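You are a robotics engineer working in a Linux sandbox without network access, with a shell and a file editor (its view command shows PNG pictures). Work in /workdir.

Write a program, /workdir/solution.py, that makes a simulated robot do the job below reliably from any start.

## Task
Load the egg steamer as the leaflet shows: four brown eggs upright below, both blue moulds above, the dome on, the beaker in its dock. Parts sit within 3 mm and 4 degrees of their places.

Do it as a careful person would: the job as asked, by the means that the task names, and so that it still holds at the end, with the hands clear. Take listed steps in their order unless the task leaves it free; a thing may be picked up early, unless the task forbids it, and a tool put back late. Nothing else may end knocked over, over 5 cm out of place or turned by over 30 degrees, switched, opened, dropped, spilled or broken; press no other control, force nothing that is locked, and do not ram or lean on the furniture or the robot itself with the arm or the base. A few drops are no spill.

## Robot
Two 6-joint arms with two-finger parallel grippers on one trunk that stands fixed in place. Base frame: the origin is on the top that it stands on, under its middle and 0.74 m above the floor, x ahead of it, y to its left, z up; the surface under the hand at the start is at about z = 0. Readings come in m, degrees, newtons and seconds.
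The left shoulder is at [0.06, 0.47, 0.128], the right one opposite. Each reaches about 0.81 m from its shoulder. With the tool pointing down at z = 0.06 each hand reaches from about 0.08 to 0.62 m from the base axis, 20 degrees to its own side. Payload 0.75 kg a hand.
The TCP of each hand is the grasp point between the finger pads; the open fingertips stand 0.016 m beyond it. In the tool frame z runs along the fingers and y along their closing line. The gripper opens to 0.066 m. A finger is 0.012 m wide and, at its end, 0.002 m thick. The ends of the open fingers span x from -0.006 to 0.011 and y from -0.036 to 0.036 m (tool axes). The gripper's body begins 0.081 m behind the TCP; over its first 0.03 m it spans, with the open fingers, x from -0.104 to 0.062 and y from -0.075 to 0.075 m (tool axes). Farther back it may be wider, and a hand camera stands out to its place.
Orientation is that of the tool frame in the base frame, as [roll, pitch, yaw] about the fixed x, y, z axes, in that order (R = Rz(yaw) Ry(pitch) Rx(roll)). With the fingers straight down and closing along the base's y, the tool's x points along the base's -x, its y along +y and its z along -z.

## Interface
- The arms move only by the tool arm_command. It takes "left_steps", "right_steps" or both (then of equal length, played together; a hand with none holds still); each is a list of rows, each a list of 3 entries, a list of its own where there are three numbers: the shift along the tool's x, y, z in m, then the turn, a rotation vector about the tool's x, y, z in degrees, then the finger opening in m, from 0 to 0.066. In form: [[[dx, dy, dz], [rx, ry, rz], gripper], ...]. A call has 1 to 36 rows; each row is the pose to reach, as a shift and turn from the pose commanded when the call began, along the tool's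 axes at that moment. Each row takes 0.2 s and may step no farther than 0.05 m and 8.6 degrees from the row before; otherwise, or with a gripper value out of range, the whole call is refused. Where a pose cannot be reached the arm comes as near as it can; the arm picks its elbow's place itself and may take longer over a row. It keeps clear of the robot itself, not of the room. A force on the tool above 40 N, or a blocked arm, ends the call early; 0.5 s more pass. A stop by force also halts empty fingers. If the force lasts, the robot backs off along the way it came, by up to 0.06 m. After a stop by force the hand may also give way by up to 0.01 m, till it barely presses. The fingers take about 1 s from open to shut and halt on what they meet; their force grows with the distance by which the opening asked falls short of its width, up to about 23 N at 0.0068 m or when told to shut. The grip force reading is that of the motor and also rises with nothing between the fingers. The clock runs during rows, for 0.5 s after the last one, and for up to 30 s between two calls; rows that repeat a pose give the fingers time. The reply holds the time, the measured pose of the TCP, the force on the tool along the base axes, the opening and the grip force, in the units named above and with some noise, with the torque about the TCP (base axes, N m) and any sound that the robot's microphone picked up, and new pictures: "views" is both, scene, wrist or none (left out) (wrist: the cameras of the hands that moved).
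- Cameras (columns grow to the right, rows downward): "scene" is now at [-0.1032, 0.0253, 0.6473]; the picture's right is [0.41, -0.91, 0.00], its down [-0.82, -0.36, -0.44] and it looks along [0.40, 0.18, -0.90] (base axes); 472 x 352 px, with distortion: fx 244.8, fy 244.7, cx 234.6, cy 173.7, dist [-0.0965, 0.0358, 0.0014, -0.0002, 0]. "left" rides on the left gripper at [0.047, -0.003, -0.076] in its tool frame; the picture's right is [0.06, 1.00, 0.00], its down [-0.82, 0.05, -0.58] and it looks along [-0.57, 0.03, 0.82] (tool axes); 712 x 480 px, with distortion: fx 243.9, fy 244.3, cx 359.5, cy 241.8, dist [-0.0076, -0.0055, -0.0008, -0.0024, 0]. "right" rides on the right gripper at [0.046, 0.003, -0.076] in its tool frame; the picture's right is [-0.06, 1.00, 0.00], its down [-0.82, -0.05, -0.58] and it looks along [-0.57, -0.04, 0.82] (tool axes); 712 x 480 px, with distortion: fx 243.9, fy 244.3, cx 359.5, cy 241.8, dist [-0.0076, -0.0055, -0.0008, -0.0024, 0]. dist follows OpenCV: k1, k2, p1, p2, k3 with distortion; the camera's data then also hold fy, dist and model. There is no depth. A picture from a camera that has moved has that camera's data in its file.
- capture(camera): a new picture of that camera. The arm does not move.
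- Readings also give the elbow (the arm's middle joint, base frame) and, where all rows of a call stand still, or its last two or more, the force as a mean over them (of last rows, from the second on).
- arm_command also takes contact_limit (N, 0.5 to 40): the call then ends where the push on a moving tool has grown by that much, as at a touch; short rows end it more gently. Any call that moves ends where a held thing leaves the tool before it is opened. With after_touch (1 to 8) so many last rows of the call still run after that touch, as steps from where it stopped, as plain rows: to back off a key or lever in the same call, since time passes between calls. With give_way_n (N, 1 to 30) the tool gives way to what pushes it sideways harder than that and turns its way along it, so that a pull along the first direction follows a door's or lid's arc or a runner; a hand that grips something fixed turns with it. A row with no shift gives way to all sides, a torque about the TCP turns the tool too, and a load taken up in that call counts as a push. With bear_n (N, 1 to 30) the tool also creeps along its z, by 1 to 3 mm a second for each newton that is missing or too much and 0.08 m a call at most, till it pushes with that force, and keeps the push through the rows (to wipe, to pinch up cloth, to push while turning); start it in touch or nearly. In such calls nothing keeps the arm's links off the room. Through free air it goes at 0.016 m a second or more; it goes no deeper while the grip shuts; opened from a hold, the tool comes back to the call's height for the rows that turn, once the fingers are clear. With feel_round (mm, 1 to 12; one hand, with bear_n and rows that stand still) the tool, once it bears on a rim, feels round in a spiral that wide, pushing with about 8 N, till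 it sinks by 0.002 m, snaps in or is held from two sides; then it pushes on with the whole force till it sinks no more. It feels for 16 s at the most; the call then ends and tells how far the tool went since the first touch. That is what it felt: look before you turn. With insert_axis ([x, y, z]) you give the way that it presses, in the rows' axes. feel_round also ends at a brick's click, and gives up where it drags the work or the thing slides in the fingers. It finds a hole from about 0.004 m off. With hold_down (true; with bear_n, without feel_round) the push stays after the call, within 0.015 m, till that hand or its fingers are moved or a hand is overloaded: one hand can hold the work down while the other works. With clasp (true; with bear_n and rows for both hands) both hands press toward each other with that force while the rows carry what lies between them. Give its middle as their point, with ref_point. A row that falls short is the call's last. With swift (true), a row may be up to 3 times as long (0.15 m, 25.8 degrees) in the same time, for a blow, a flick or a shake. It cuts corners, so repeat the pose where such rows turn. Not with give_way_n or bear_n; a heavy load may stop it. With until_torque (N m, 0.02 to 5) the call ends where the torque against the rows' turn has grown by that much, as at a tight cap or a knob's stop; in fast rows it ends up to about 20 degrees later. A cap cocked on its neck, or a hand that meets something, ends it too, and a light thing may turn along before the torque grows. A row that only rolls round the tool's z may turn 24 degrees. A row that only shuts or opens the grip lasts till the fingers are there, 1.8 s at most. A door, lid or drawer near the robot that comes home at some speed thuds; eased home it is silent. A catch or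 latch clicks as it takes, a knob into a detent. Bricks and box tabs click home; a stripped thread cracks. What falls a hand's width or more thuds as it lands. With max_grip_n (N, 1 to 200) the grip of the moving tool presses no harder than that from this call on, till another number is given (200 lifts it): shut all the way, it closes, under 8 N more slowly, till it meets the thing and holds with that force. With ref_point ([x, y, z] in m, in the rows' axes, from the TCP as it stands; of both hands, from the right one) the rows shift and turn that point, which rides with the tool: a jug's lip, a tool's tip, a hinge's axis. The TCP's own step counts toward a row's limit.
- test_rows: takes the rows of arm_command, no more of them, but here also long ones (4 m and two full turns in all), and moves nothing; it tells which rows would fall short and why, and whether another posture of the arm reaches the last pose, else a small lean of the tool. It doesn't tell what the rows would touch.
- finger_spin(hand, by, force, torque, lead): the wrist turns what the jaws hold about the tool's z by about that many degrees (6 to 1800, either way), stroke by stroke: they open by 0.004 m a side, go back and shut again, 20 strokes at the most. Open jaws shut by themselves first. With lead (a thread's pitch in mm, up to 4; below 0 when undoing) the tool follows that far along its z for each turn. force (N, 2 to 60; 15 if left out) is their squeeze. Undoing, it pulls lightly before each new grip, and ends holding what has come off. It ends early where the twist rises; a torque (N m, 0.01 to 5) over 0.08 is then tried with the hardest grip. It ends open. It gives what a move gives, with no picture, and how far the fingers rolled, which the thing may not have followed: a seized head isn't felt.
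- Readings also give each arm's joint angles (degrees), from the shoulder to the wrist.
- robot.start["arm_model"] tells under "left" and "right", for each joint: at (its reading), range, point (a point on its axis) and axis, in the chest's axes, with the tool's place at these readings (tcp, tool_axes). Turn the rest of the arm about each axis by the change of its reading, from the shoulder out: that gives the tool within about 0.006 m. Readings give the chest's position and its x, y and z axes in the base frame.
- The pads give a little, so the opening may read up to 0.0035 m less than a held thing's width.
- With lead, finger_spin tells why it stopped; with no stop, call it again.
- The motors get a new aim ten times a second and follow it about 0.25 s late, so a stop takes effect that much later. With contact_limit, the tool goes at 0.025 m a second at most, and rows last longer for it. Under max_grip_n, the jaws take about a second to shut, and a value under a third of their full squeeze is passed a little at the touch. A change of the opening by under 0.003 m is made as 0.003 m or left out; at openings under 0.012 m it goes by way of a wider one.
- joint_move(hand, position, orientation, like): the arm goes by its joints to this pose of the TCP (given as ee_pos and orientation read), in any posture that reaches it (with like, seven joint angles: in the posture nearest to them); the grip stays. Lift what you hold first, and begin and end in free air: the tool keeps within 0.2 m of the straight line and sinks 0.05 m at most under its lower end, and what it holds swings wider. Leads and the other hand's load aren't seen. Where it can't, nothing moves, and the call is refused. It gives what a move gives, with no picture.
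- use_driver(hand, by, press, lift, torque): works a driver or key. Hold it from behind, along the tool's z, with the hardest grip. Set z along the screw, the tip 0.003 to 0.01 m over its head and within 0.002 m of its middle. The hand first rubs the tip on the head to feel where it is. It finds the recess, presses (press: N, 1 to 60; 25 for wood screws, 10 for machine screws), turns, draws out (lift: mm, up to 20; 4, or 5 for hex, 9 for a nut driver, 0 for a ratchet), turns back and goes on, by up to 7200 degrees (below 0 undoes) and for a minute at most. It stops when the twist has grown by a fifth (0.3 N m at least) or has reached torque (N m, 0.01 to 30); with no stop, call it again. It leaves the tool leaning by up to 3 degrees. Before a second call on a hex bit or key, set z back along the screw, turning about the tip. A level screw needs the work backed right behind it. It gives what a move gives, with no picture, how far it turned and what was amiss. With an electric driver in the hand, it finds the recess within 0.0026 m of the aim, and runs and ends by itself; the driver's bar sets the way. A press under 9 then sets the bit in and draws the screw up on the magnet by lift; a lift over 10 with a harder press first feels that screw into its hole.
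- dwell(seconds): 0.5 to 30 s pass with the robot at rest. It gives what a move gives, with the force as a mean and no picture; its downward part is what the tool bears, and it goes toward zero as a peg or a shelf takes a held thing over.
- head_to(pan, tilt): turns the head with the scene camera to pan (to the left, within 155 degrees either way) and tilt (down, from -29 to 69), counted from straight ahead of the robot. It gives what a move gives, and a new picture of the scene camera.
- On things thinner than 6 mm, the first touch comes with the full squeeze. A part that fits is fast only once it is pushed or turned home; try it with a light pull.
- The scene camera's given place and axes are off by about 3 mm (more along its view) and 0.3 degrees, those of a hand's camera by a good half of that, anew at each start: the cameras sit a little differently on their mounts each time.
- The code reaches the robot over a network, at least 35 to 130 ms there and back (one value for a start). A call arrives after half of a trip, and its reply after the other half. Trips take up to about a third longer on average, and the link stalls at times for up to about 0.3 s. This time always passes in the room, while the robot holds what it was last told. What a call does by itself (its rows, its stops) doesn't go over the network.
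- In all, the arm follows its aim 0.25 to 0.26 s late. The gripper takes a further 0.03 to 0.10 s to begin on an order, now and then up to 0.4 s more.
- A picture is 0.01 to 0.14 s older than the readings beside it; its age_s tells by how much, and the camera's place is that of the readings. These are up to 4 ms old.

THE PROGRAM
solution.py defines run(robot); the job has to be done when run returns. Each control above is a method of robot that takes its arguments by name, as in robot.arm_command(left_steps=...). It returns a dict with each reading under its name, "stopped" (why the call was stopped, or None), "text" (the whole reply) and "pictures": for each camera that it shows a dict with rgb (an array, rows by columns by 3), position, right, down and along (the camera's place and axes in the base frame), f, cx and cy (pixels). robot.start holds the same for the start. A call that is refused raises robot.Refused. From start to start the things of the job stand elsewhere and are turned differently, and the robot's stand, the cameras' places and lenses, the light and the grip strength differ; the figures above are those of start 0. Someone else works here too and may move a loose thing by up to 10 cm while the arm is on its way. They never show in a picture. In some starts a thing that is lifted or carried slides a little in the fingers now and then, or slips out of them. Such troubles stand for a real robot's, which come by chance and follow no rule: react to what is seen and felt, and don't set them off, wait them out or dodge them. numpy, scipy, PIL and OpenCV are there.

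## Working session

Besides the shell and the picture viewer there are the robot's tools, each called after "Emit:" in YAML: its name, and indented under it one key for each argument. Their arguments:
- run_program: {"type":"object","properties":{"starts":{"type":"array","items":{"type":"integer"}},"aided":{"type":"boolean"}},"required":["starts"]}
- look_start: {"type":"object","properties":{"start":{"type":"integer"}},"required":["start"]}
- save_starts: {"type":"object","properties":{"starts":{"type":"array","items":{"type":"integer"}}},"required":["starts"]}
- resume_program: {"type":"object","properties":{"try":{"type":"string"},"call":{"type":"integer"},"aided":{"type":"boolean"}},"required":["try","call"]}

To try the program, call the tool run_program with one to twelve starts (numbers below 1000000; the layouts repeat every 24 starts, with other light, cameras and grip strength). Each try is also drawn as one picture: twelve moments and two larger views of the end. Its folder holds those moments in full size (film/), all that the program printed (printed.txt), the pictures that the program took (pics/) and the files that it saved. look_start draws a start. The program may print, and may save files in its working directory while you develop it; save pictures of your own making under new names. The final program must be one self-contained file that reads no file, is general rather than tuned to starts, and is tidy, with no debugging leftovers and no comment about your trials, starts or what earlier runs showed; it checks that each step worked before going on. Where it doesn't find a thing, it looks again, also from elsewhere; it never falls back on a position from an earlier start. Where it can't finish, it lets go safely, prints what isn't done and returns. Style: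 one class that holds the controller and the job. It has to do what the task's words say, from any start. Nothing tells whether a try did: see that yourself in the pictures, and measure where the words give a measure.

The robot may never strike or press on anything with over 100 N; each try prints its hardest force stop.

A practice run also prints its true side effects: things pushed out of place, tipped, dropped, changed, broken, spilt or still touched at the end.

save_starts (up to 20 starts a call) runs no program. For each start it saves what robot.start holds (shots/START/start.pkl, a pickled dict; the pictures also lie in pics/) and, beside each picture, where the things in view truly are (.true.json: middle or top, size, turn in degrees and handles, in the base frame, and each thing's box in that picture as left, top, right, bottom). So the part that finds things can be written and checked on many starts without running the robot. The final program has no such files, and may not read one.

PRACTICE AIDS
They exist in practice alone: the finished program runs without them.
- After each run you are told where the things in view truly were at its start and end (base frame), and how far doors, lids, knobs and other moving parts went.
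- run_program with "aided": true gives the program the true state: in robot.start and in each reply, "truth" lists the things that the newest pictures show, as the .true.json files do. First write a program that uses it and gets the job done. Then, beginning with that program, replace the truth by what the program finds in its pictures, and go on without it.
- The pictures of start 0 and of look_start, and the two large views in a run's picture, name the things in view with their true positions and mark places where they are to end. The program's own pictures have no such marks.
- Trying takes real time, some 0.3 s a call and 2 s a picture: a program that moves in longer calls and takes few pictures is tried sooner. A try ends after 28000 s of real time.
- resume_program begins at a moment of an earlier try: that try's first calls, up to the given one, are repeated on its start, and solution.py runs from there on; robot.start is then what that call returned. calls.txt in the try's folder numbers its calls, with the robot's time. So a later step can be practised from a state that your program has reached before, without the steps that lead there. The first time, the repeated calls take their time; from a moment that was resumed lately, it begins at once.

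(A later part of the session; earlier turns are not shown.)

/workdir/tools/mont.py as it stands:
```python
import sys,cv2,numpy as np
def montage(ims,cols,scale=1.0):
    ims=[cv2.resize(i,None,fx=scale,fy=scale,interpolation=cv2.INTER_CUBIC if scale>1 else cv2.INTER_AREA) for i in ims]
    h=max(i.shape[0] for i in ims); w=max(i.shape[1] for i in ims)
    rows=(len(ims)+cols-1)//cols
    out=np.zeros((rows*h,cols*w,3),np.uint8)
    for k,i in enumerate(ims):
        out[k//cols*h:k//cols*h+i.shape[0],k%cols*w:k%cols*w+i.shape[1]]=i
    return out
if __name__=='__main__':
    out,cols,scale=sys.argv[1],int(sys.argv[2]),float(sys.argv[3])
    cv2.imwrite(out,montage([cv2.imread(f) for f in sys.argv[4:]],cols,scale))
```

View /workdir/v/m1.png

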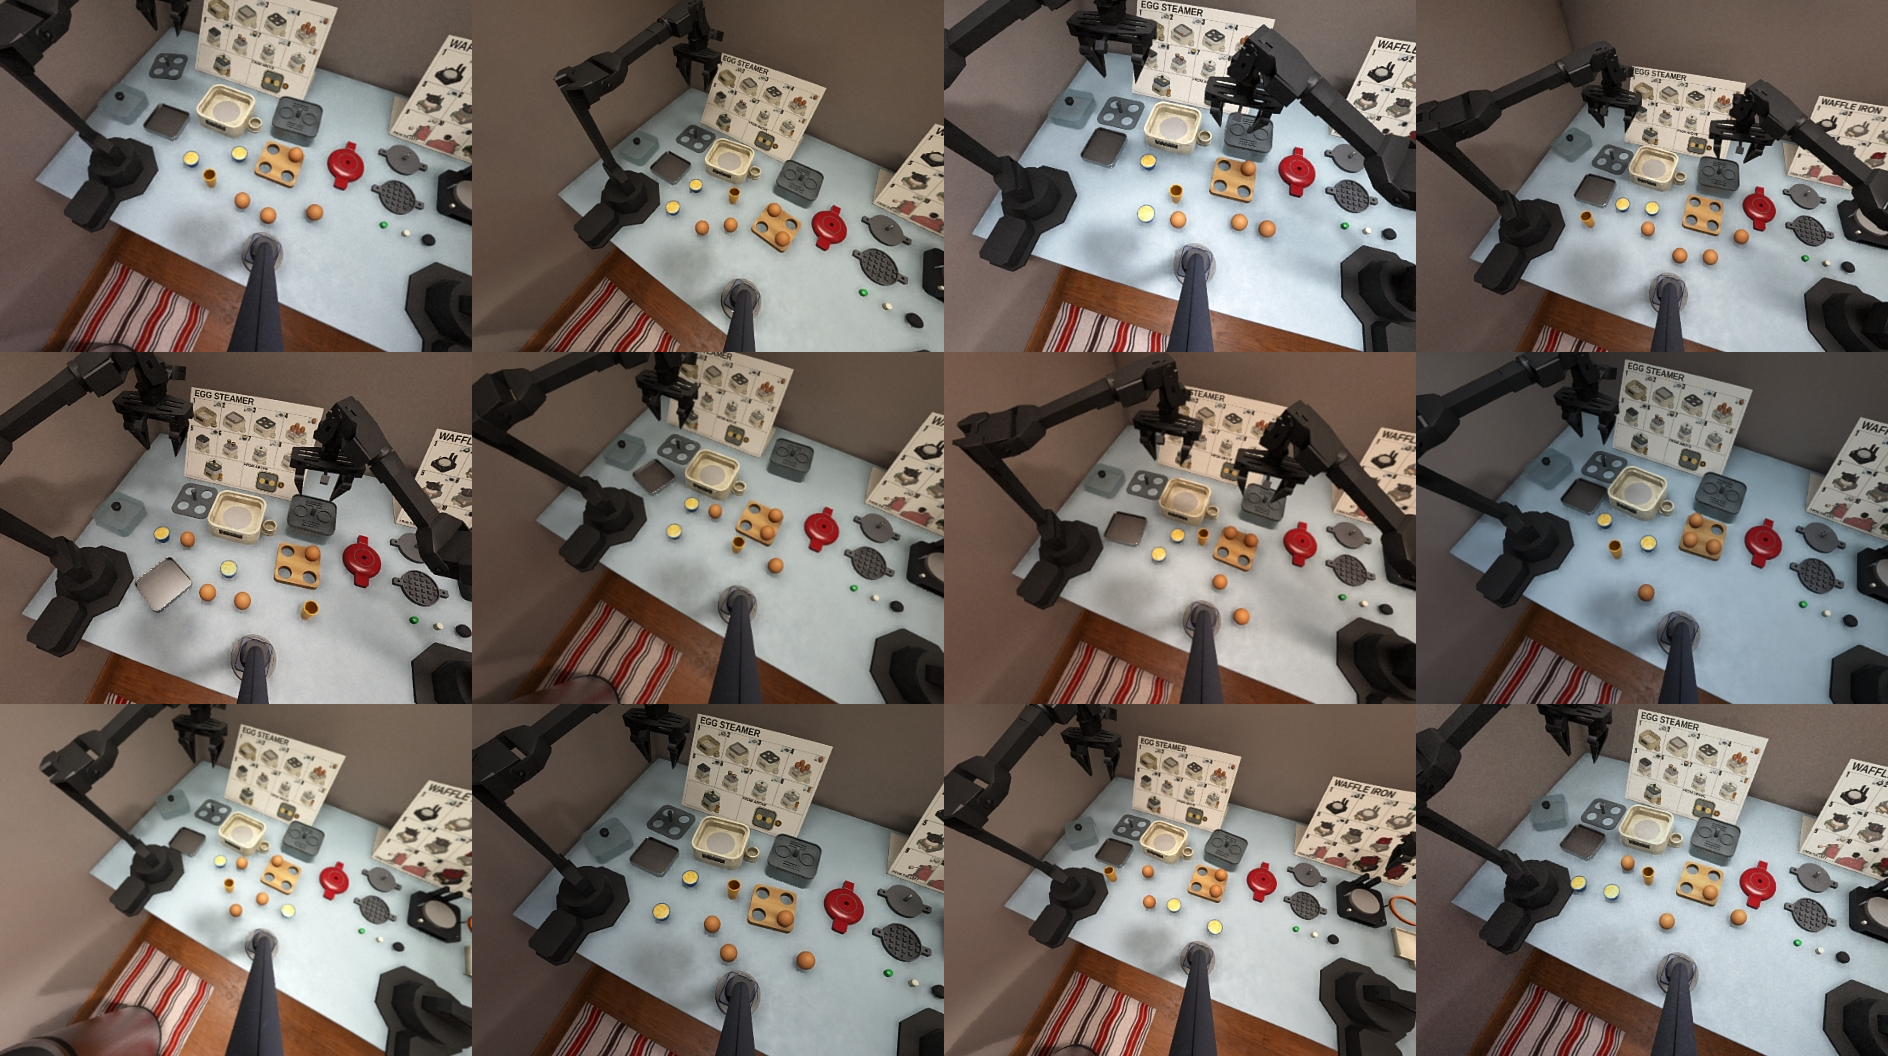

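View /workdir/v/m2.png

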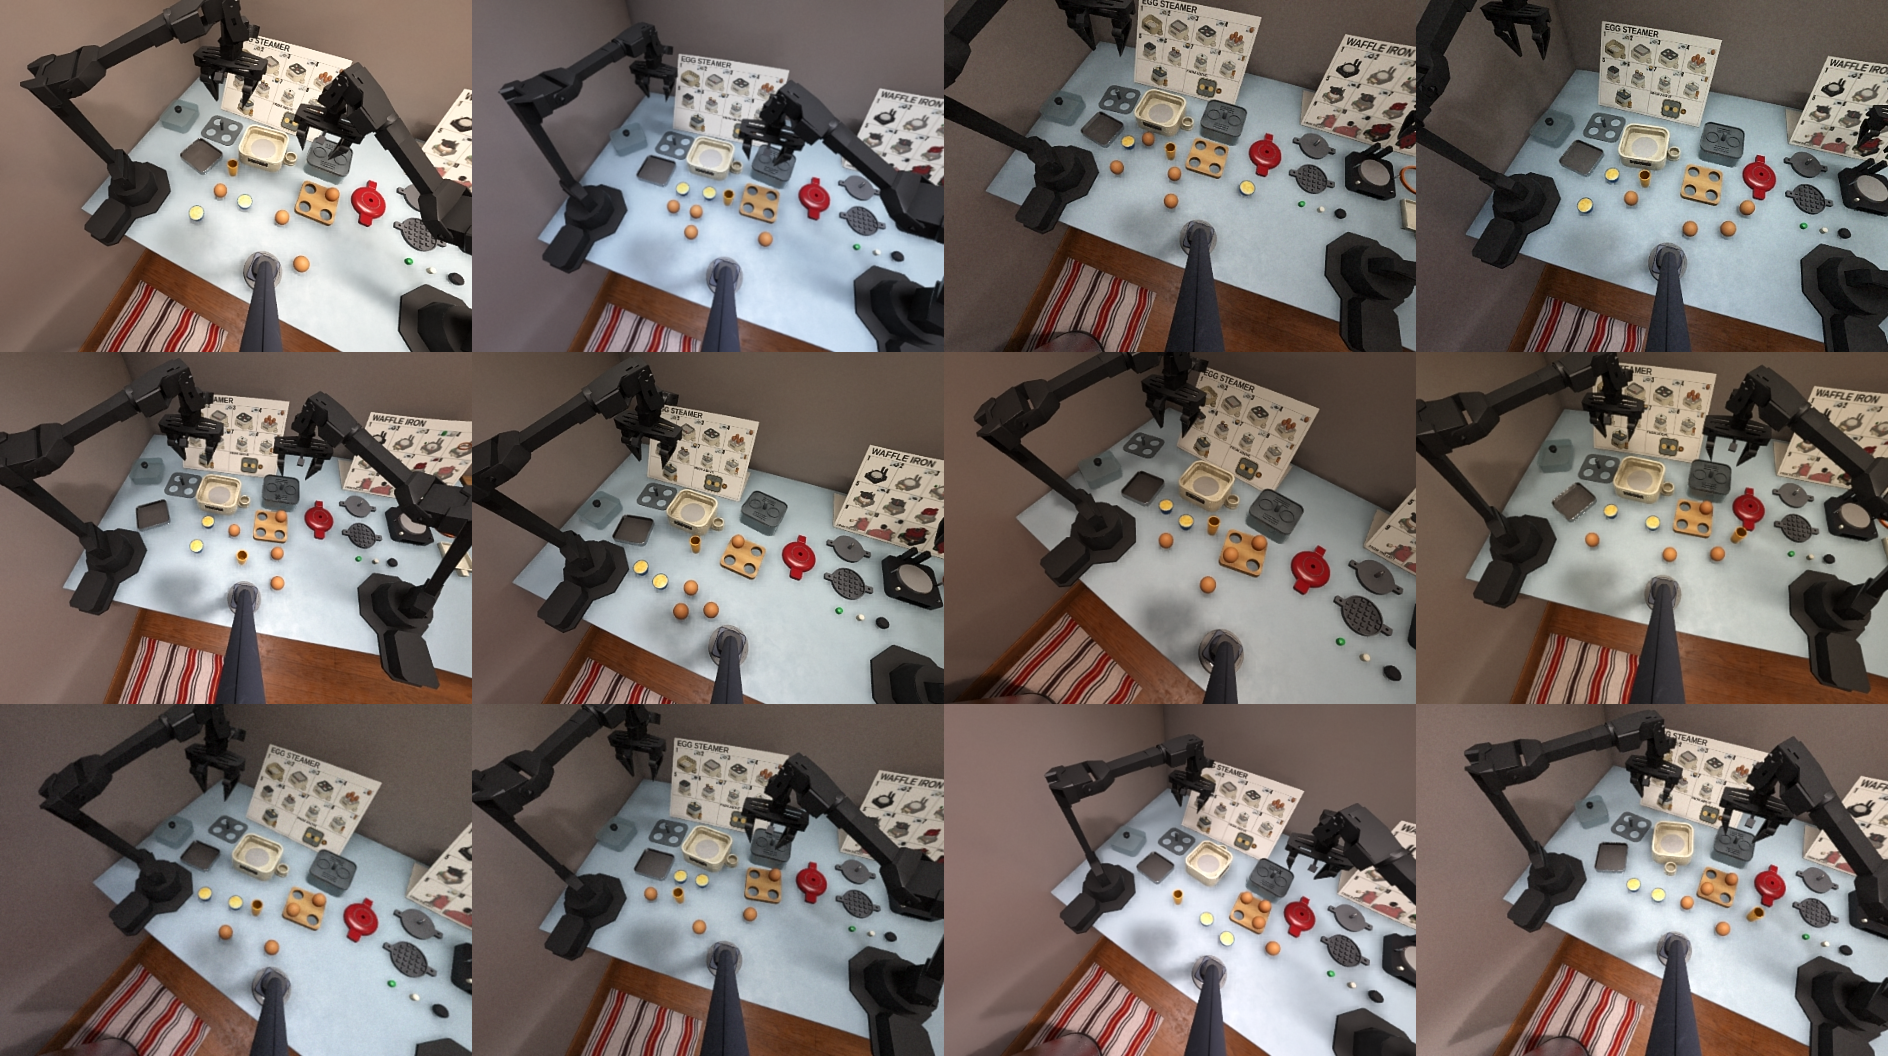

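```bash
cd /workdir; mkdir -p dev; cat > dev/exlib.py <<'E'
import numpy as np, pickle, time, os
from scipy.spatial.transform import Rotation as Rot
LOG=[]
def rpy(v): return Rot.from_euler('xyz',v,degrees=True).as_matrix()
def Rz(a): return Rot.from_euler('z',a,degrees=True).as_matrix()
def Ry(a): return Rot.from_euler('y',a,degrees=True).as_matrix()
def Rx(a): return Rot.from_euler('x',a,degrees=True).as_matrix()
DOWN=np.diag([-1.,1,-1])
def ori(yaw,pitch=0,roll=0): return Rz(yaw)@Ry(-pitch)@Rx(roll)@DOWN
class Ex:
    def __init__(s,robot):
        s.r=robot; s.last=robot.start; s.g={'left':0.066,'right':0.066}; LOG.append(('start',robot.start))
    def pose(s,h): return np.array(s.last[h+'_ee_pos']),rpy(s.last[h+'_orientation'])
    def rec(s,tag,r):
        s.last={**s.last,**r}; LOG.append((tag,r)); return r
    def rel(s,h,d,w,g=None,views='none',step=0.04,astep=7,hold=0,tag='',**kw):
        if g is not None: s.g[h]=g
        d=np.array(d,float); w=np.array(w,float)
        n=int(max(1,np.ceil(np.linalg.norm(d)/step),np.ceil(np.linalg.norm(w)/astep)))
        rows=[[list(map(float,d*k/n)),list(map(float,w*k/n)),s.g[h]] for k in range(1,n+1)]
        rows+= [rows[-1]]*hold
        r=s.r.arm_command(**{h+'_steps':rows},views=views,**kw)
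        return s.rec(tag,r)
    def go(s,h,p,R,tag='',**kw):
        p0,R0=s.pose(h)
        d=R0.T@(np.array(p)-p0); w=Rot.from_matrix(R0.T@R).as_rotvec(degrees=True)
        r=s.rel(h,d,w,tag=tag,**kw)
        p1,R1=s.pose(h)
        print(tag,h,'t',r['t'],'err mm',np.round((p1-p)*1e3,1),'rot',np.round(Rot.from_matrix(R1@R.T).as_rotvec(degrees=True),1),'F',r[h+'_force'],'q',r[h+'_joint angles'],r['stopped'])
        return r
    def save(s): pickle.dump(LOG,open('log.pkl','wb'))
E
cat > dev/ex1.py <<'E'
def run(robot):
    e=Ex(robot)
    print(os.getcwd())
    r=e.go('left',[0.40,0.35,0.25],ori(0,20),views='both',tag='leaf')
    print(r['text'])
    for y in (0.36,0.24,0.12):
        for z,x in ((0.30,0.52),(0.21,0.47)):
            e.go('left',[x,y,z],ori(0,35),views='wrist',tag='leaf')
    e.go('left',[0.40,0.24,0.2],ori(0,0),views='both',tag='up')
    e.save()
E
cat dev/exlib.py dev/ex1.py > solution.py
```

```text
(no output)
```

Emit:
run_program:
  starts: [0]
  aided: true

```text
start 0: the program ran to its end; ended at 10 s after 8 calls; force stops 0; side effects: none; picture: runs/004_start0/film.png
truly, at the start (base frame, m): egg steamer base middle [0.367, 0.244, 0.031], turned -92.0 degrees; water pan middle [0.265, 0.435, 0.01], turned -90.0 degrees; egg rack middle [0.506, 0.58, 0.025], turned -165.0 degrees; brown egg middle [0.096, 0.021, 0.028], turned 125.0 degrees; brown egg middle [0.107, 0.098, 0.028], turned -41.0 degrees; brown egg middle [0.153, -0.089, 0.028], turned 26.0 degrees; brown egg middle [0.299, 0.011, 0.031], turned -90.0 degrees; upper tier middle [0.419, 0.047, 0.045], turned -86.0 degrees; blue egg bite mould middle [0.24, 0.165, 0.015], turned 22.0 degrees; blue egg bite mould middle [0.167, 0.287, 0.015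], turned -49.0 degrees; steamer dome middle [0.266, 0.608, 0.034], turned 87.0 degrees; water beaker middle [0.128, 0.204, 0.03], turned 128.0 degrees; waffle iron base middle [0.382, -0.49, 0.045], turned -90.0 degrees; leaflet middle [0.619, -0.46, 0.133], turned -90.0 degrees; upper waffle plate middle [0.44, -0.305, 0.023], turned -90.0 degrees; lower waffle plate middle [0.305, -0.305, 0.006], turned -90.0 degrees
truly, at the end (base frame, m): egg steamer base middle [0.367, 0.244, 0.031], turned -92.0 degrees; water pan middle [0.265, 0.435, 0.01], turned -90.0 degrees; egg rack middle [0.506, 0.58, 0.025], turned -165.0 degrees; brown egg middle [0.096, 0.021, 0.028], turned 125.0 degrees; brown egg middle [0.107, 0.098, 0.028], turned -41.0 degrees; brown egg middle [0.153, -0.089, 0.028], turned 26.0 degrees; brown egg middle [0.299, 0.011, 0.031], turned -90.0 degrees; upper tier middle [0.419, 0.047, 0.045], turned -86.0 degrees; blue egg bite mould middle [0.24, 0.165, 0.015], turned 22.0 degrees; blue egg bite mould middle [0.167, 0.287, 0.015], turned -49.0 degrees; steamer dome middle [0.266, 0.608, 0.034], turned 87.0 degrees; water beaker middle [0.128, 0.204, 0.03], turned 128.0 degrees; waffle iron base middle [0.382, -0.49, 0.045], turned -90.0 degrees; leaflet middle [0.615, 0.26, 0.133], turned -92.0 degrees; leaflet middle [0.619, -0.46, 0.133], turned -90.0 degrees; upper waffle plate middle [0.44, -0.305, 0.023], turned -90.0 degrees
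/workdir/runs/004_start0
leaf left t 1.2 err mm [ 2.1 -0.6 -1. ] rot [ 0.2  1.1 -0. ] F [5.1, -2.9, 1.3] q [23.6, -10.7, 0.0, 100.0, -8.0, 73.6, 24.6] None
t: 1.2
left_ee_pos: [0.4021, 0.3494, 0.249]
left_orientation: [179.8, 18.9, 179.9]
left_force: [5.1, -2.9, 1.3]
left_torque: [0.0, 0.1, -0.01]
left_finger_gap: 0.0659
left_finger_force: 0.0
left_joint angles: [23.6, -10.7, 0.0, 100.0, -8.0, 73.6, 24.6]
left_elbow: [0.0618, 0.4691, 0.4339]
right_ee_pos: [0.3956, -0.4713, 0.2033]
right_orientation: [-179.9, -0.8, 179.8]
right_force: [3.0, -0.1, 1.5]
right_torque: [0.07, 0.15, 0.02]
right_finger_gap: 0.0659
right_finger_force: 0.0
right_joint angles: [-0.1, -3.8, 0.0, 99.2, -0.1, 85.4, 0.1]
right_elbow: [0.1002, -0.47, 0.431]
left joints allow a turn about the tool's z of: [200.0, -150.0]
chest position: [-0.0001, 0.0001, 0.128]
chest axes: [[1.0, 0.0, 0.0], [0.0, 1.0, 0.0], [0.0, 0.0, 1.0]]
head pan, tilt: [24.0, 63.8]
leaf left t 2.5 err mm [-9.   1.8  1. ] rot [-0.1 -0.5  0.1] F [-4.0, 1.7, -2.1] q [17.9, -1.0, 0.0, 84.4, -11.6, 62.9, 20.2] None
leaf left t 3.7 err mm [ 9.8 -1.1 -3.1] rot [0.1 0.3 0.2] F [5.7, -2.6, 0.6] q [20.0, -5.2, 0.0, 107.0, -15.8, 46.3, 27.8] None
leaf left t 5.1 err mm [-7.5  0.7  2.1] rot [ 0.2 -0.6 -0.5] F [-4.0, 4.0, -3.0] q [34.3, 10.1, 0.0, 70.0, -20.2, 70.4, 35.5] None
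leaf left t 6.2 err mm [ 3.8 -2.  -3.1] rot [0.7 0.4 0.6] F [6.5, -4.2, 1.1] q [38.0, 5.0, 0.0, 94.7, -26.1, 55.2, 48.6] None
leaf left t 7.6 err mm [-3.9  0.4  9.8] rot [-0.1 -0.7 -0.4] F [-6.1, 5.4, -4.0] q [45.7, 33.2, 0.0, 32.0, -24.5, 88.2, 40.3] None
leaf left t 8.8 err mm [  2.5  -0.5 -12.5] rot [0.3 0.8 0.1] F [6.0, -6.6, 1.3] q [49.5, 21.1, 0.0, 73.5, -28.4, 65.0, 57.1] None
up left t 10.5 err mm [ 2.7 -1.   3.8] rot [-0.3 -0.7 -0.3] F [6.5, -5.0, 1.1] q [34.0, 10.0, 0.0, 81.8, -0.1, 87.4, 33.7] None
```

```bash
cd /workdir; ls runs/004_start0 runs/004_start0/pics runs/004_start0/film; cat runs/004_start0/calls.txt
```

```text
runs/004_start0:
calls.txt
film
film.png
log.pkl
pics
printed.txt
solution.py

runs/004_start0/film:
00_0s.png
01_0s.png
02_1s.png
03_1s.png
04_1s.png
05_6s.png
06_6s.png
07_10s.png
08_10s.png
09_10s.png
10_10s.png
11_10s.png

runs/004_start0/pics:
000_left.json
000_left.png
000_right.json
000_right.png
000_scene.json
000_scene.png
001_left.json
001_left.png
001_scene.json
001_scene.png
002_left.json
002_left.png
003_left.json
003_left.png
004_left.json
004_left.png
005_left.json
005_left.png
007_left.json
007_left.png
008_left.json
008_left.png
009_left.json
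009_left.png
009_scene.json
009_scene.png
1 1.2 s arm_command
2 2.5 s arm_command
3 3.7 s arm_command
4 5.1 s arm_command
5 6.2 s arm_command
6 7.6 s arm_command
7 8.8 s arm_command
8 10.5 s arm_command
```

View /workdir/runs/004_start0/film.png

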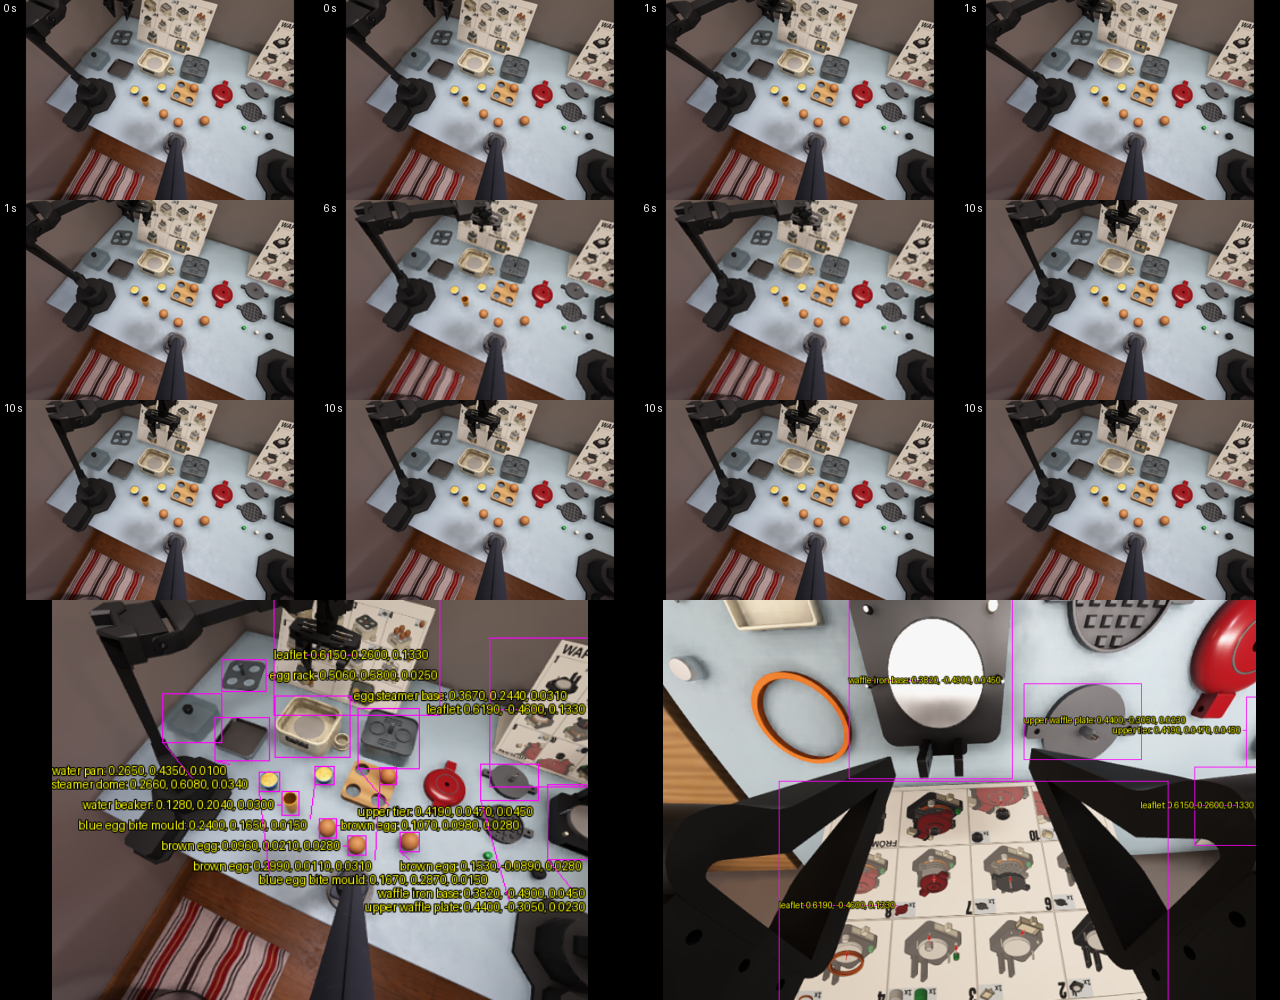

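```bash
cd /workdir; python3 - <<'E'
import cv2,sys
sys.path.insert(0,'tools')
from mont import montage
ims=[cv2.rotate(cv2.imread(f'runs/004_start0/pics/{k:03d}_left.png'),cv2.ROTATE_180) for k in (2,3,4,5,7,8)]
cv2.imwrite('v/a.png',montage(ims,2,1.3))
E
```

```text
(no output)
```

View /workdir/v/a.png

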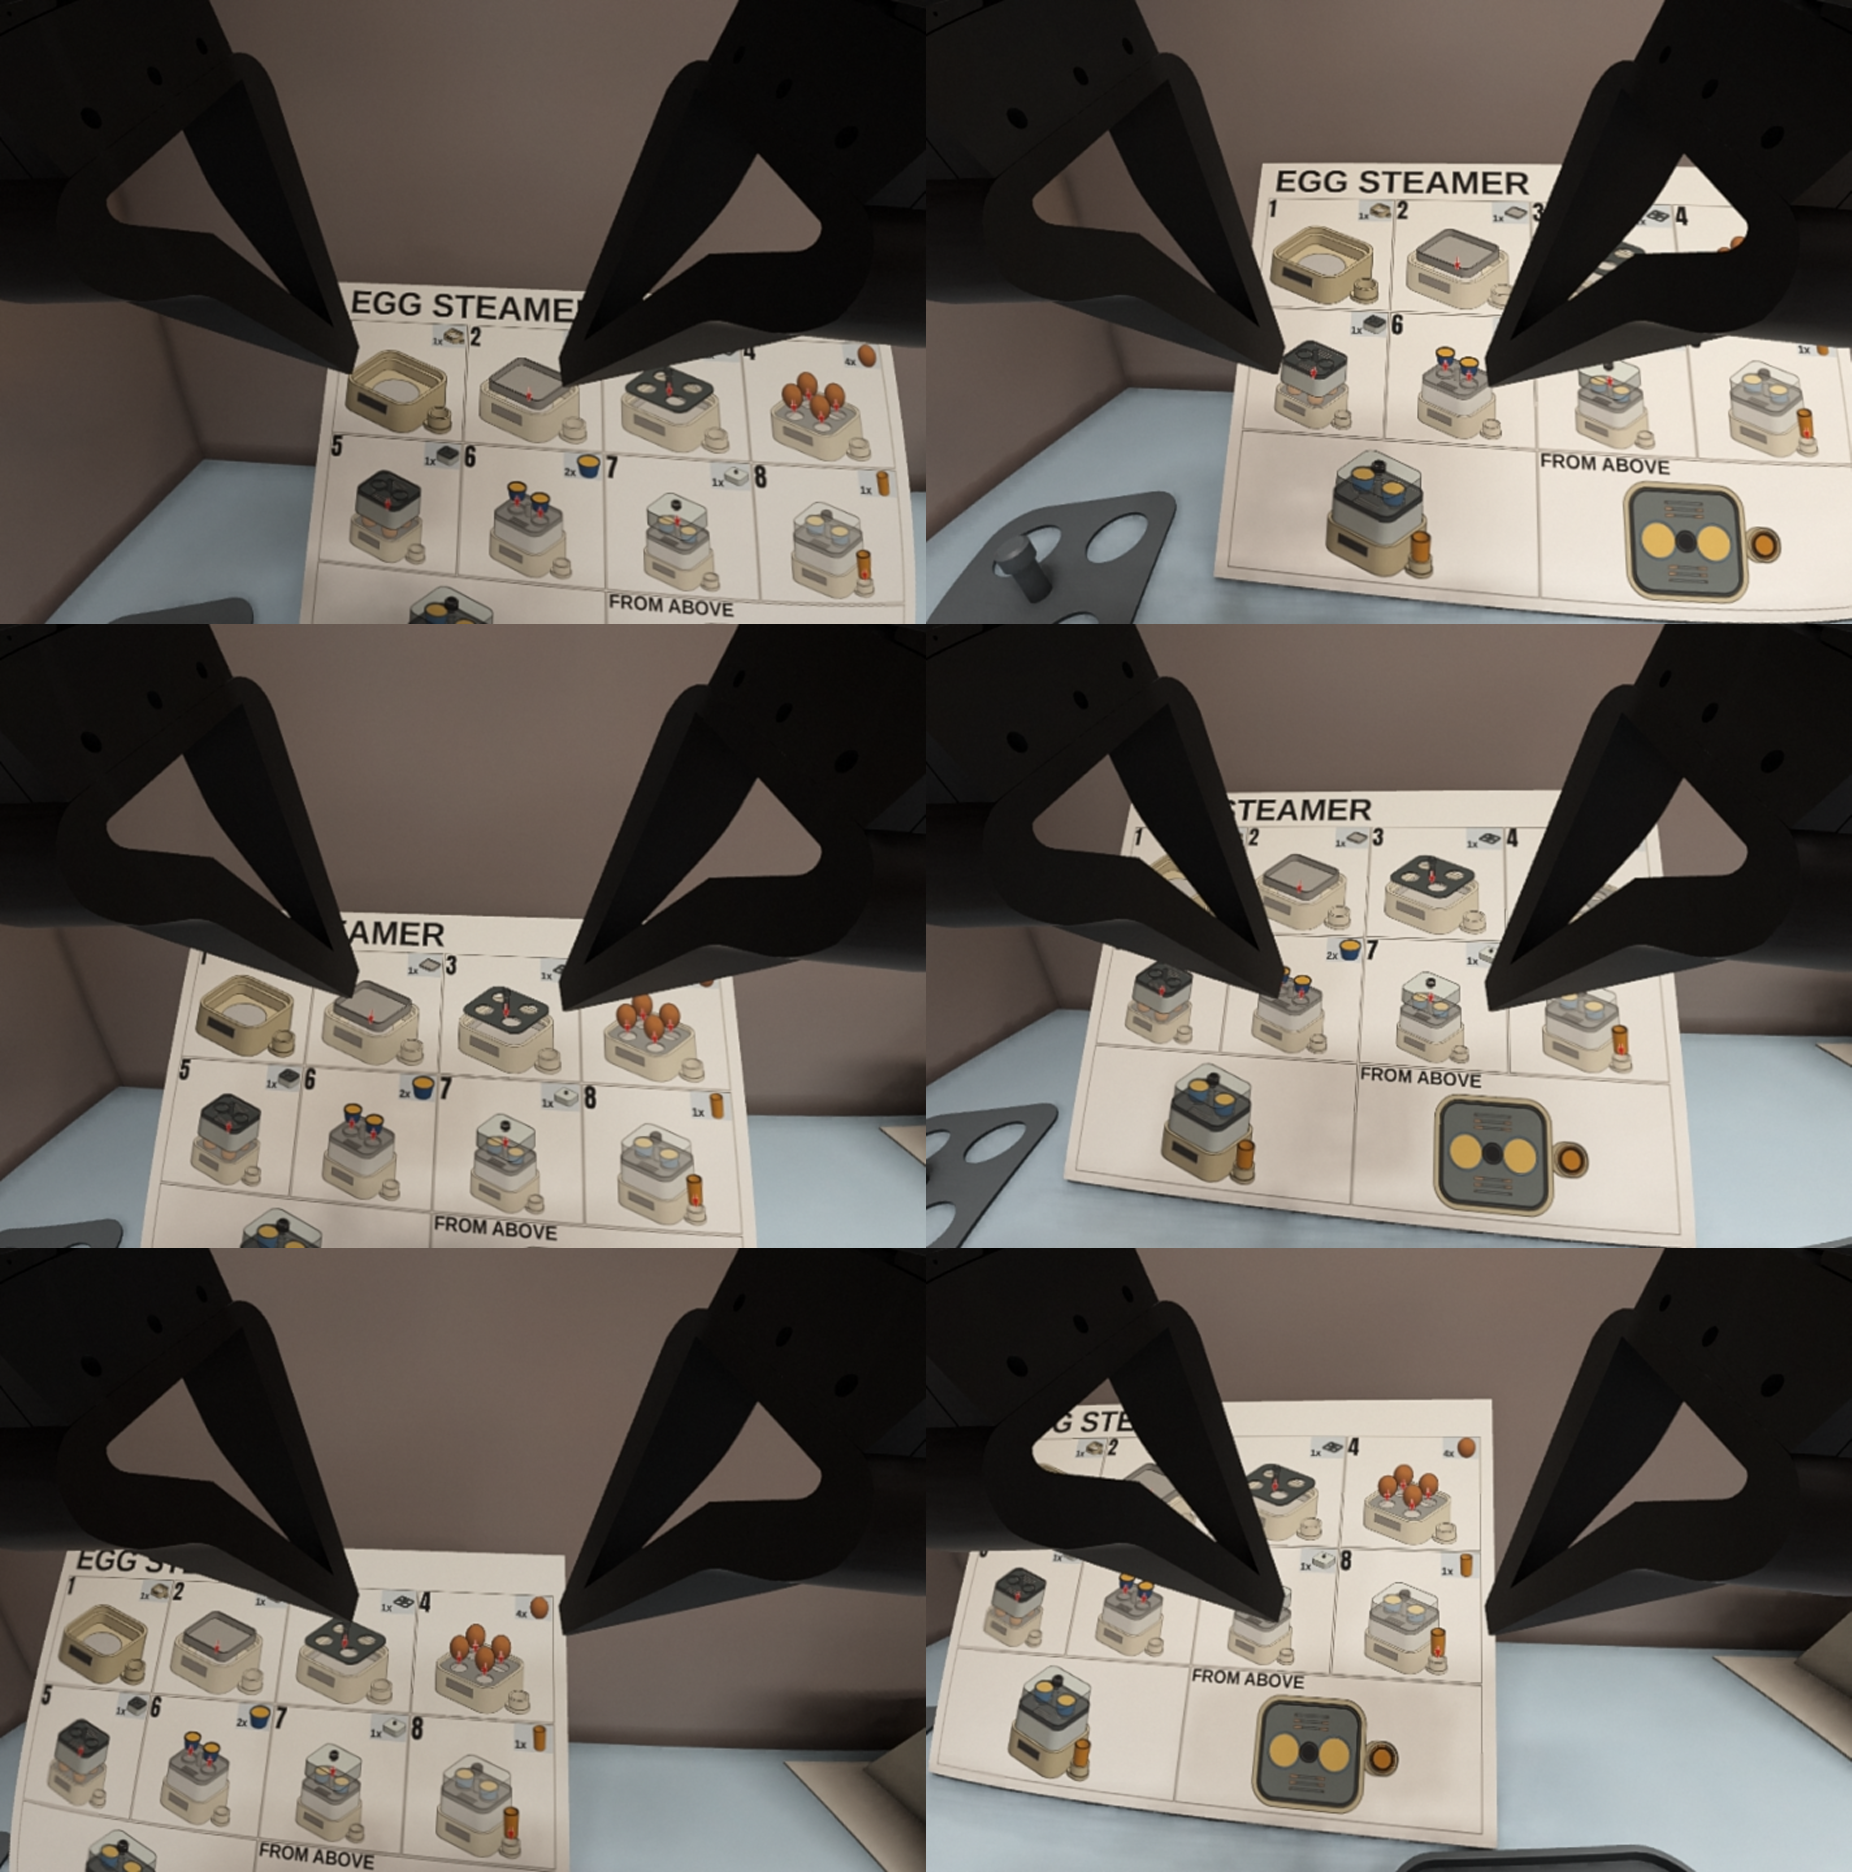

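```bash
cd /workdir; cat > dev/ex2.py <<'E'
def run(robot):
    e=Ex(robot)
    T={}
    for t in robot.start['truth']['things'] if isinstance(robot.start['truth'],dict) else robot.start['truth']:
        T.setdefault(t['name'],[]).append(t)
    def look(name,k,yaw,pitch,dist,zt,zmin):
        c=np.array(T[name][k]['centre']); c[2]=zt
        R=ori(yaw,pitch)
        cam=np.array([0.047,0,-0.076]); d=np.array([-np.sin(np.radians(14)),0,np.cos(np.radians(14))])
        p=c-R@(cam+d*dist)
        while p[2]<zmin:
            dist+=0.005; p=c-R@(cam+d*dist)
        e.go('left',p,R,views='wrist',tag=f'{name}|{yaw}|{pitch}',hold=1)
    for yaw,pitch in ((0,-14),(0,25),(-70,15),(-120,10),(45,10)): look('egg steamer base',0,yaw,pitch,0.2,0.04,0.13)
    for yaw,pitch in ((0,-14),(0,30),(-60,35),(20,15)): look('upper tier',0,yaw,pitch,0.19,0.06,0.14)
    e.go('left',[0.3,0.3,0.18],ori(0))
    for yaw,pitch in ((-60,-14),(-60,35)): look('blue egg bite mould',0,yaw,pitch,0.14,0.02,0.09)
    for yaw,pitch in ((-80,-14),(-80,30)): look('water beaker',0,yaw,pitch,0.14,0.05,0.1)
    for yaw,pitch in ((-80,-14),(-80,30)): look('brown egg',1,yaw,pitch,0.14,0.04,0.1)
    for yaw,pitch in ((-50,15),): look('brown egg',3,yaw,pitch,0.17,0.04,0.12)
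    e.go('left',[0.3,0.3,0.18],ori(0))
    for yaw,pitch in ((0,-14),(0,15),(70,25),(-70,25)): look('water pan',0,yaw,pitch,0.17,0.01,0.09)
    e.go('left',[0.35,0.5,0.18],ori(0))
    for yaw,pitch in ((10,-14),(10,25),(70,35),(-30,45)): look('egg rack',0,yaw,pitch,0.17,0.01,0.09)
    e.go('left',[0.35,0.5,0.18],ori(0))
    for yaw,pitch in ((30,-14),(30,15),(90,25),(120,35)): look('steamer dome',0,yaw,pitch,0.18,0.05,0.11)
    e.save()
E
cat dev/exlib.py dev/ex2.py > solution.py; python3 -c "
import pickle
L=pickle.load(open('runs/004_start0/log.pkl','rb'))
print(L[1][1].keys()); print(str(L[1][1]['truth'])[:600])"
```

```text
dict_keys(['stopped', 'text', 't', 'left_ee_pos', 'left_orientation', 'left_force', 'left_torque', 'left_finger_gap', 'left_finger_force', 'left_joint angles', 'left_elbow', 'right_ee_pos', 'right_orientation', 'right_force', 'right_torque', 'right_finger_gap', 'right_finger_force', 'right_joint angles', 'right_elbow', "left joints allow a turn about the tool's z of", 'chest position', 'chest axes', 'head pan, tilt', 'truth', 'pictures'])
[{'name': 'egg steamer base', 'centre': [0.367, 0.244, 0.031], 'size': [0.204, 0.146, 0.061], 'yaw': -92.0, 'tilt': 0, 'foot_top_z': [0.0, 0.061]}, {'name': 'water pan', 'centre': [0.265, 0.435, 0.01], 'size': [0.125, 0.113, 0.019], 'yaw': -90.0, 'tilt': 0, 'foot_top_z': [0.0, 0.019]}, {'name': 'egg rack', 'centre': [0.506, 0.58, 0.025], 'size': [0.142, 0.13, 0.05], 'yaw': -165.0, 'tilt': 0, 'foot_top_z': [0.0, 0.05]}, {'name': 'brown egg', 'centre': [0.096, 0.021, 0.028], 'size': [0.043, 0.043, 0.056], 'yaw': 125.0, 'tilt': 0, 'foot_top_z': [0.0, 0.056]}, {'name': 'brown egg', 'centre': [0.10
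```

Emit:
run_program:
  starts: [0]
  aided: true

```text
start 0: the program ran to its end; ended at 79 s after 32 calls; force stops 0; side effects: none; picture: runs/005_start0/film.png
truly, at the start (base frame, m): egg steamer base middle [0.367, 0.244, 0.031], turned -92.0 degrees; water pan middle [0.265, 0.435, 0.01], turned -90.0 degrees; egg rack middle [0.506, 0.58, 0.025], turned -165.0 degrees; brown egg middle [0.096, 0.021, 0.028], turned 125.0 degrees; brown egg middle [0.107, 0.098, 0.028], turned -41.0 degrees; brown egg middle [0.153, -0.089, 0.028], turned 26.0 degrees; brown egg middle [0.299, 0.011, 0.031], turned -90.0 degrees; upper tier middle [0.419, 0.047, 0.045], turned -86.0 degrees; blue egg bite mould middle [0.24, 0.165, 0.015], turned 22.0 degrees; blue egg bite mould middle [0.167, 0.287, 0.015], turned -49.0 degrees; steamer dome middle [0.266, 0.608, 0.034], turned 87.0 degrees; water beaker middle [0.128, 0.204, 0.03], turned 128.0 degrees; waffle iron base middle [0.382, -0.49, 0.045], turned -90.0 degrees; leaflet middle [0.619, -0.46, 0.133], turned -90.0 degrees; upper waffle plate middle [0.44, -0.305, 0.023], turned -90.0 degrees; lower waffle plate middle [0.305, -0.305, 0.006], turned -90.0 degrees
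truly, at the end (base frame, m): egg steamer base middle [0.367, 0.244, 0.031], turned -92.0 degrees; water pan middle [0.265, 0.435, 0.01], turned -90.0 degrees; egg rack middle [0.506, 0.58, 0.025], turned -165.0 degrees; brown egg middle [0.096, 0.021, 0.028], turned 125.0 degrees; brown egg middle [0.107, 0.098, 0.028], turned -41.0 degrees; brown egg middle [0.153, -0.089, 0.028], turned 26.0 degrees; brown egg middle [0.299, 0.011, 0.031], turned -90.0 degrees; upper tier middle [0.419, 0.047, 0.045], turned -86.0 degrees; blue egg bite mould middle [0.24, 0.165, 0.015], turned 22.0 degrees; blue egg bite mould middle [0.167, 0.287, 0.015], turned -49.0 degrees; steamer dome middle [0.266, 0.608, 0.034], turned 87.0 degrees; water beaker middle [0.128, 0.204, 0.03], turned 128.0 degrees; waffle iron base middle [0.382, -0.49, 0.045], turned -90.0 degrees; leaflet middle [0.619, -0.46, 0.133], turned -90.0 degrees; upper waffle plate middle [0.44, -0.305, 0.023], turned -90.0 degrees; lower waffle plate middle [0.305, -0.305, 0.006], turned -90.0 degrees
3.   2.5 -0.2] rot [ 0.  -0.1  0.5] F [-0.8, 6.0, -1.1] q [81.9, 20.7, 0.0, 86.6, 0.5, 86.7, 2.3] None
brown egg|-80|30 left t 40.4 err mm [-0.1 -1.9 -1.6] rot [ 0.4  0.1 -0.1] F [0.9, -4.1, 0.2] q [84.2, -10.7, 0.0, 132.9, -4.2, 28.5, 7.2] None
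brown egg|-50|15 left t 42.4 err mm [-2.7  1.4  3.1] rot [-0.5  0.2 -0.1] F [-2.6, 6.1, -1.2] q [64.4, 19.1, 0.0, 84.1, -3.7, 61.9, 15.6] None
 left t 44.7 err mm [ 2.  -2.8 -2.8] rot [-0.1  0.6 -0.3] F [3.8, -3.5, 0.2] q [35.3, -10.4, 0.0, 111.3, 0.4, 79.6, 34.9] None
water pan|0|-14 left t 46.5 err mm [-1.1 -2.3  2.8] rot [-0.7 -0.8  0.2] F [0.4, -0.4, 2.6] q [7.2, -8.5, 0.0, 126.6, 2.4, 75.0, 6.3] None
water pan|0|15 left t 48.2 err mm [ 0.4  2.8 -1.7] rot [-0.   0.6  0.1] F [3.2, -0.5, 1.4] q [13.1, -37.5, 0.0, 149.6, -4.0, 54.0, 15.1] None
water pan|70|25 left t 51.2 err mm [-1.6  1.6  0.1] rot [ 0.3 -0.3 -0.2] F [-2.0, 2.0, -0.9] q [41.6, -18.4, 0.0, 140.1, -25.2, 69.9, 122.6] None
water pan|-70|25 left t 56.0 err mm [-1.1 -3.9 -0.7] rot [-0.4  0.   0.2] F [-2.3, -0.8, -0.8] q [-23.7, -26.5, 0.0, 146.6, 28.2, 64.7, -106.7] None
 left t 58.8 err mm [-0.3  0.6 -0.7] rot [0.2 0.  0. ] F [-3.7, -0.7, -1.4] q [-5.9, -11.9, 0.0, 112.4, -0.3, 79.5, -5.8] None
egg rack|10|-14 left t 60.8 err mm [ 1.3 -1.1  0. ] rot [-0.5  0.4 -0.1] F [-9.3, -2.3, -0.2] q [-13.3, 40.1, 0.0, 55.8, -0.5, 98.6, -3.5] None
egg rack|10|25 left t 62.7 err mm [-0.4 -0.7 -5.9] rot [-0.   0.6  0. ] F [6.0, 1.5, -0.8] q [-15.0, 5.1, 0.0, 115.4, 3.4, 35.3, -7.3] None
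egg rack|70|35 left t 65.3 err mm [-2.1  2.7  4.7] rot [ 0.1 -0.5  0. ] F [-4.4, 1.4, 0.8] q [6.8, 13.0, 0.0, 106.1, -41.0, 58.8, 98.1] None
egg rack|-30|45 left t 69.2 err mm [ 2.1 -4.   0.9] rot [-0.1 -0.2 -0. ] F [-4.2, -3.7, -0.6] q [-40.9, 7.3, 0.0, 120.5, 58.3, 52.0, -108.8] None
 left t 71.3 err mm [-0.5  2.4 -4.2] rot [ 0.1  0.1 -0. ] F [-2.1, 0.4, -3.2] q [-6.3, -11.7, 0.0, 112.9, -0.2, 78.9, -6.3] None
steamer dome|30|-14 left t 73.1 err mm [-0.9 -3.7  2.7] rot [ 0.  -0.7 -0.1] F [-3.5, -2.2, -1.1] q [-32.6, -5.1, 0.0, 112.6, -0.4, 85.9, -2.8] None
steamer dome|30|15 left t 74.8 err mm [1.8 3.1 1.4] rot [-0.3  0.5 -0.1] F [3.4, 1.3, 1.3] q [-35.8, -32.6, 0.0, 136.4, 1.7, 61.9, -6.6] None
steamer dome|90|25 left t 77.4 err mm [-2.4  0.6 -1.5] rot [0.3 0.  0.1] F [-3.3, 0.3, -1.5] q [-4.1, -25.8, 0.0, 136.1, -26.9, 70.1, 95.4] None
steamer dome|120|35 left t 79.2 err mm [0.  1.4 0.8] rot [-0.  -0.2  0.1] F [-4.2, 1.4, -1.4] q [1.2, -7.1, 0.0, 123.9, -29.5, 83.8, 130.0] None
```

```bash
cd /workdir; python3 - <<'E'
import cv2,sys,pickle
sys.path.insert(0,'tools')
from mont import montage
L=pickle.load(open('runs/005_start0/log.pkl','rb'))
from collections import defaultdict
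G=defaultdict(list)
for i,(tag,r) in enumerate(L):
    if '|' in tag:
        im=r['pictures']['left']['rgb'][:,:,::-1]
        im=cv2.rotate(im[:300,140:580].copy(),cv2.ROTATE_180)
        im=cv2.resize(im,None,fx=2,fy=2,interpolation=cv2.INTER_CUBIC)
        cv2.putText(im,f'{i} {tag}',(5,20),0,0.7,(0,255,255),2)
        G[tag.split('|')[0]].append(im)
cv2.imwrite('v/a.png',montage(G['egg steamer base'][:4],2))
cv2.imwrite('v/b.png',montage(G['upper tier'],2))
cv2.imwrite('v/c.png',montage(G['blue egg bite mould']+G['water beaker']+G['brown egg'][1:],2))
cv2.imwrite('v/d.png',montage(G['water pan'],2))
cv2.imwrite('v/e.png',montage(G['egg rack'],2))
cv2.imwrite('v/f.png',montage(G['steamer dome'],2))
E
```

```text
(no output)
```

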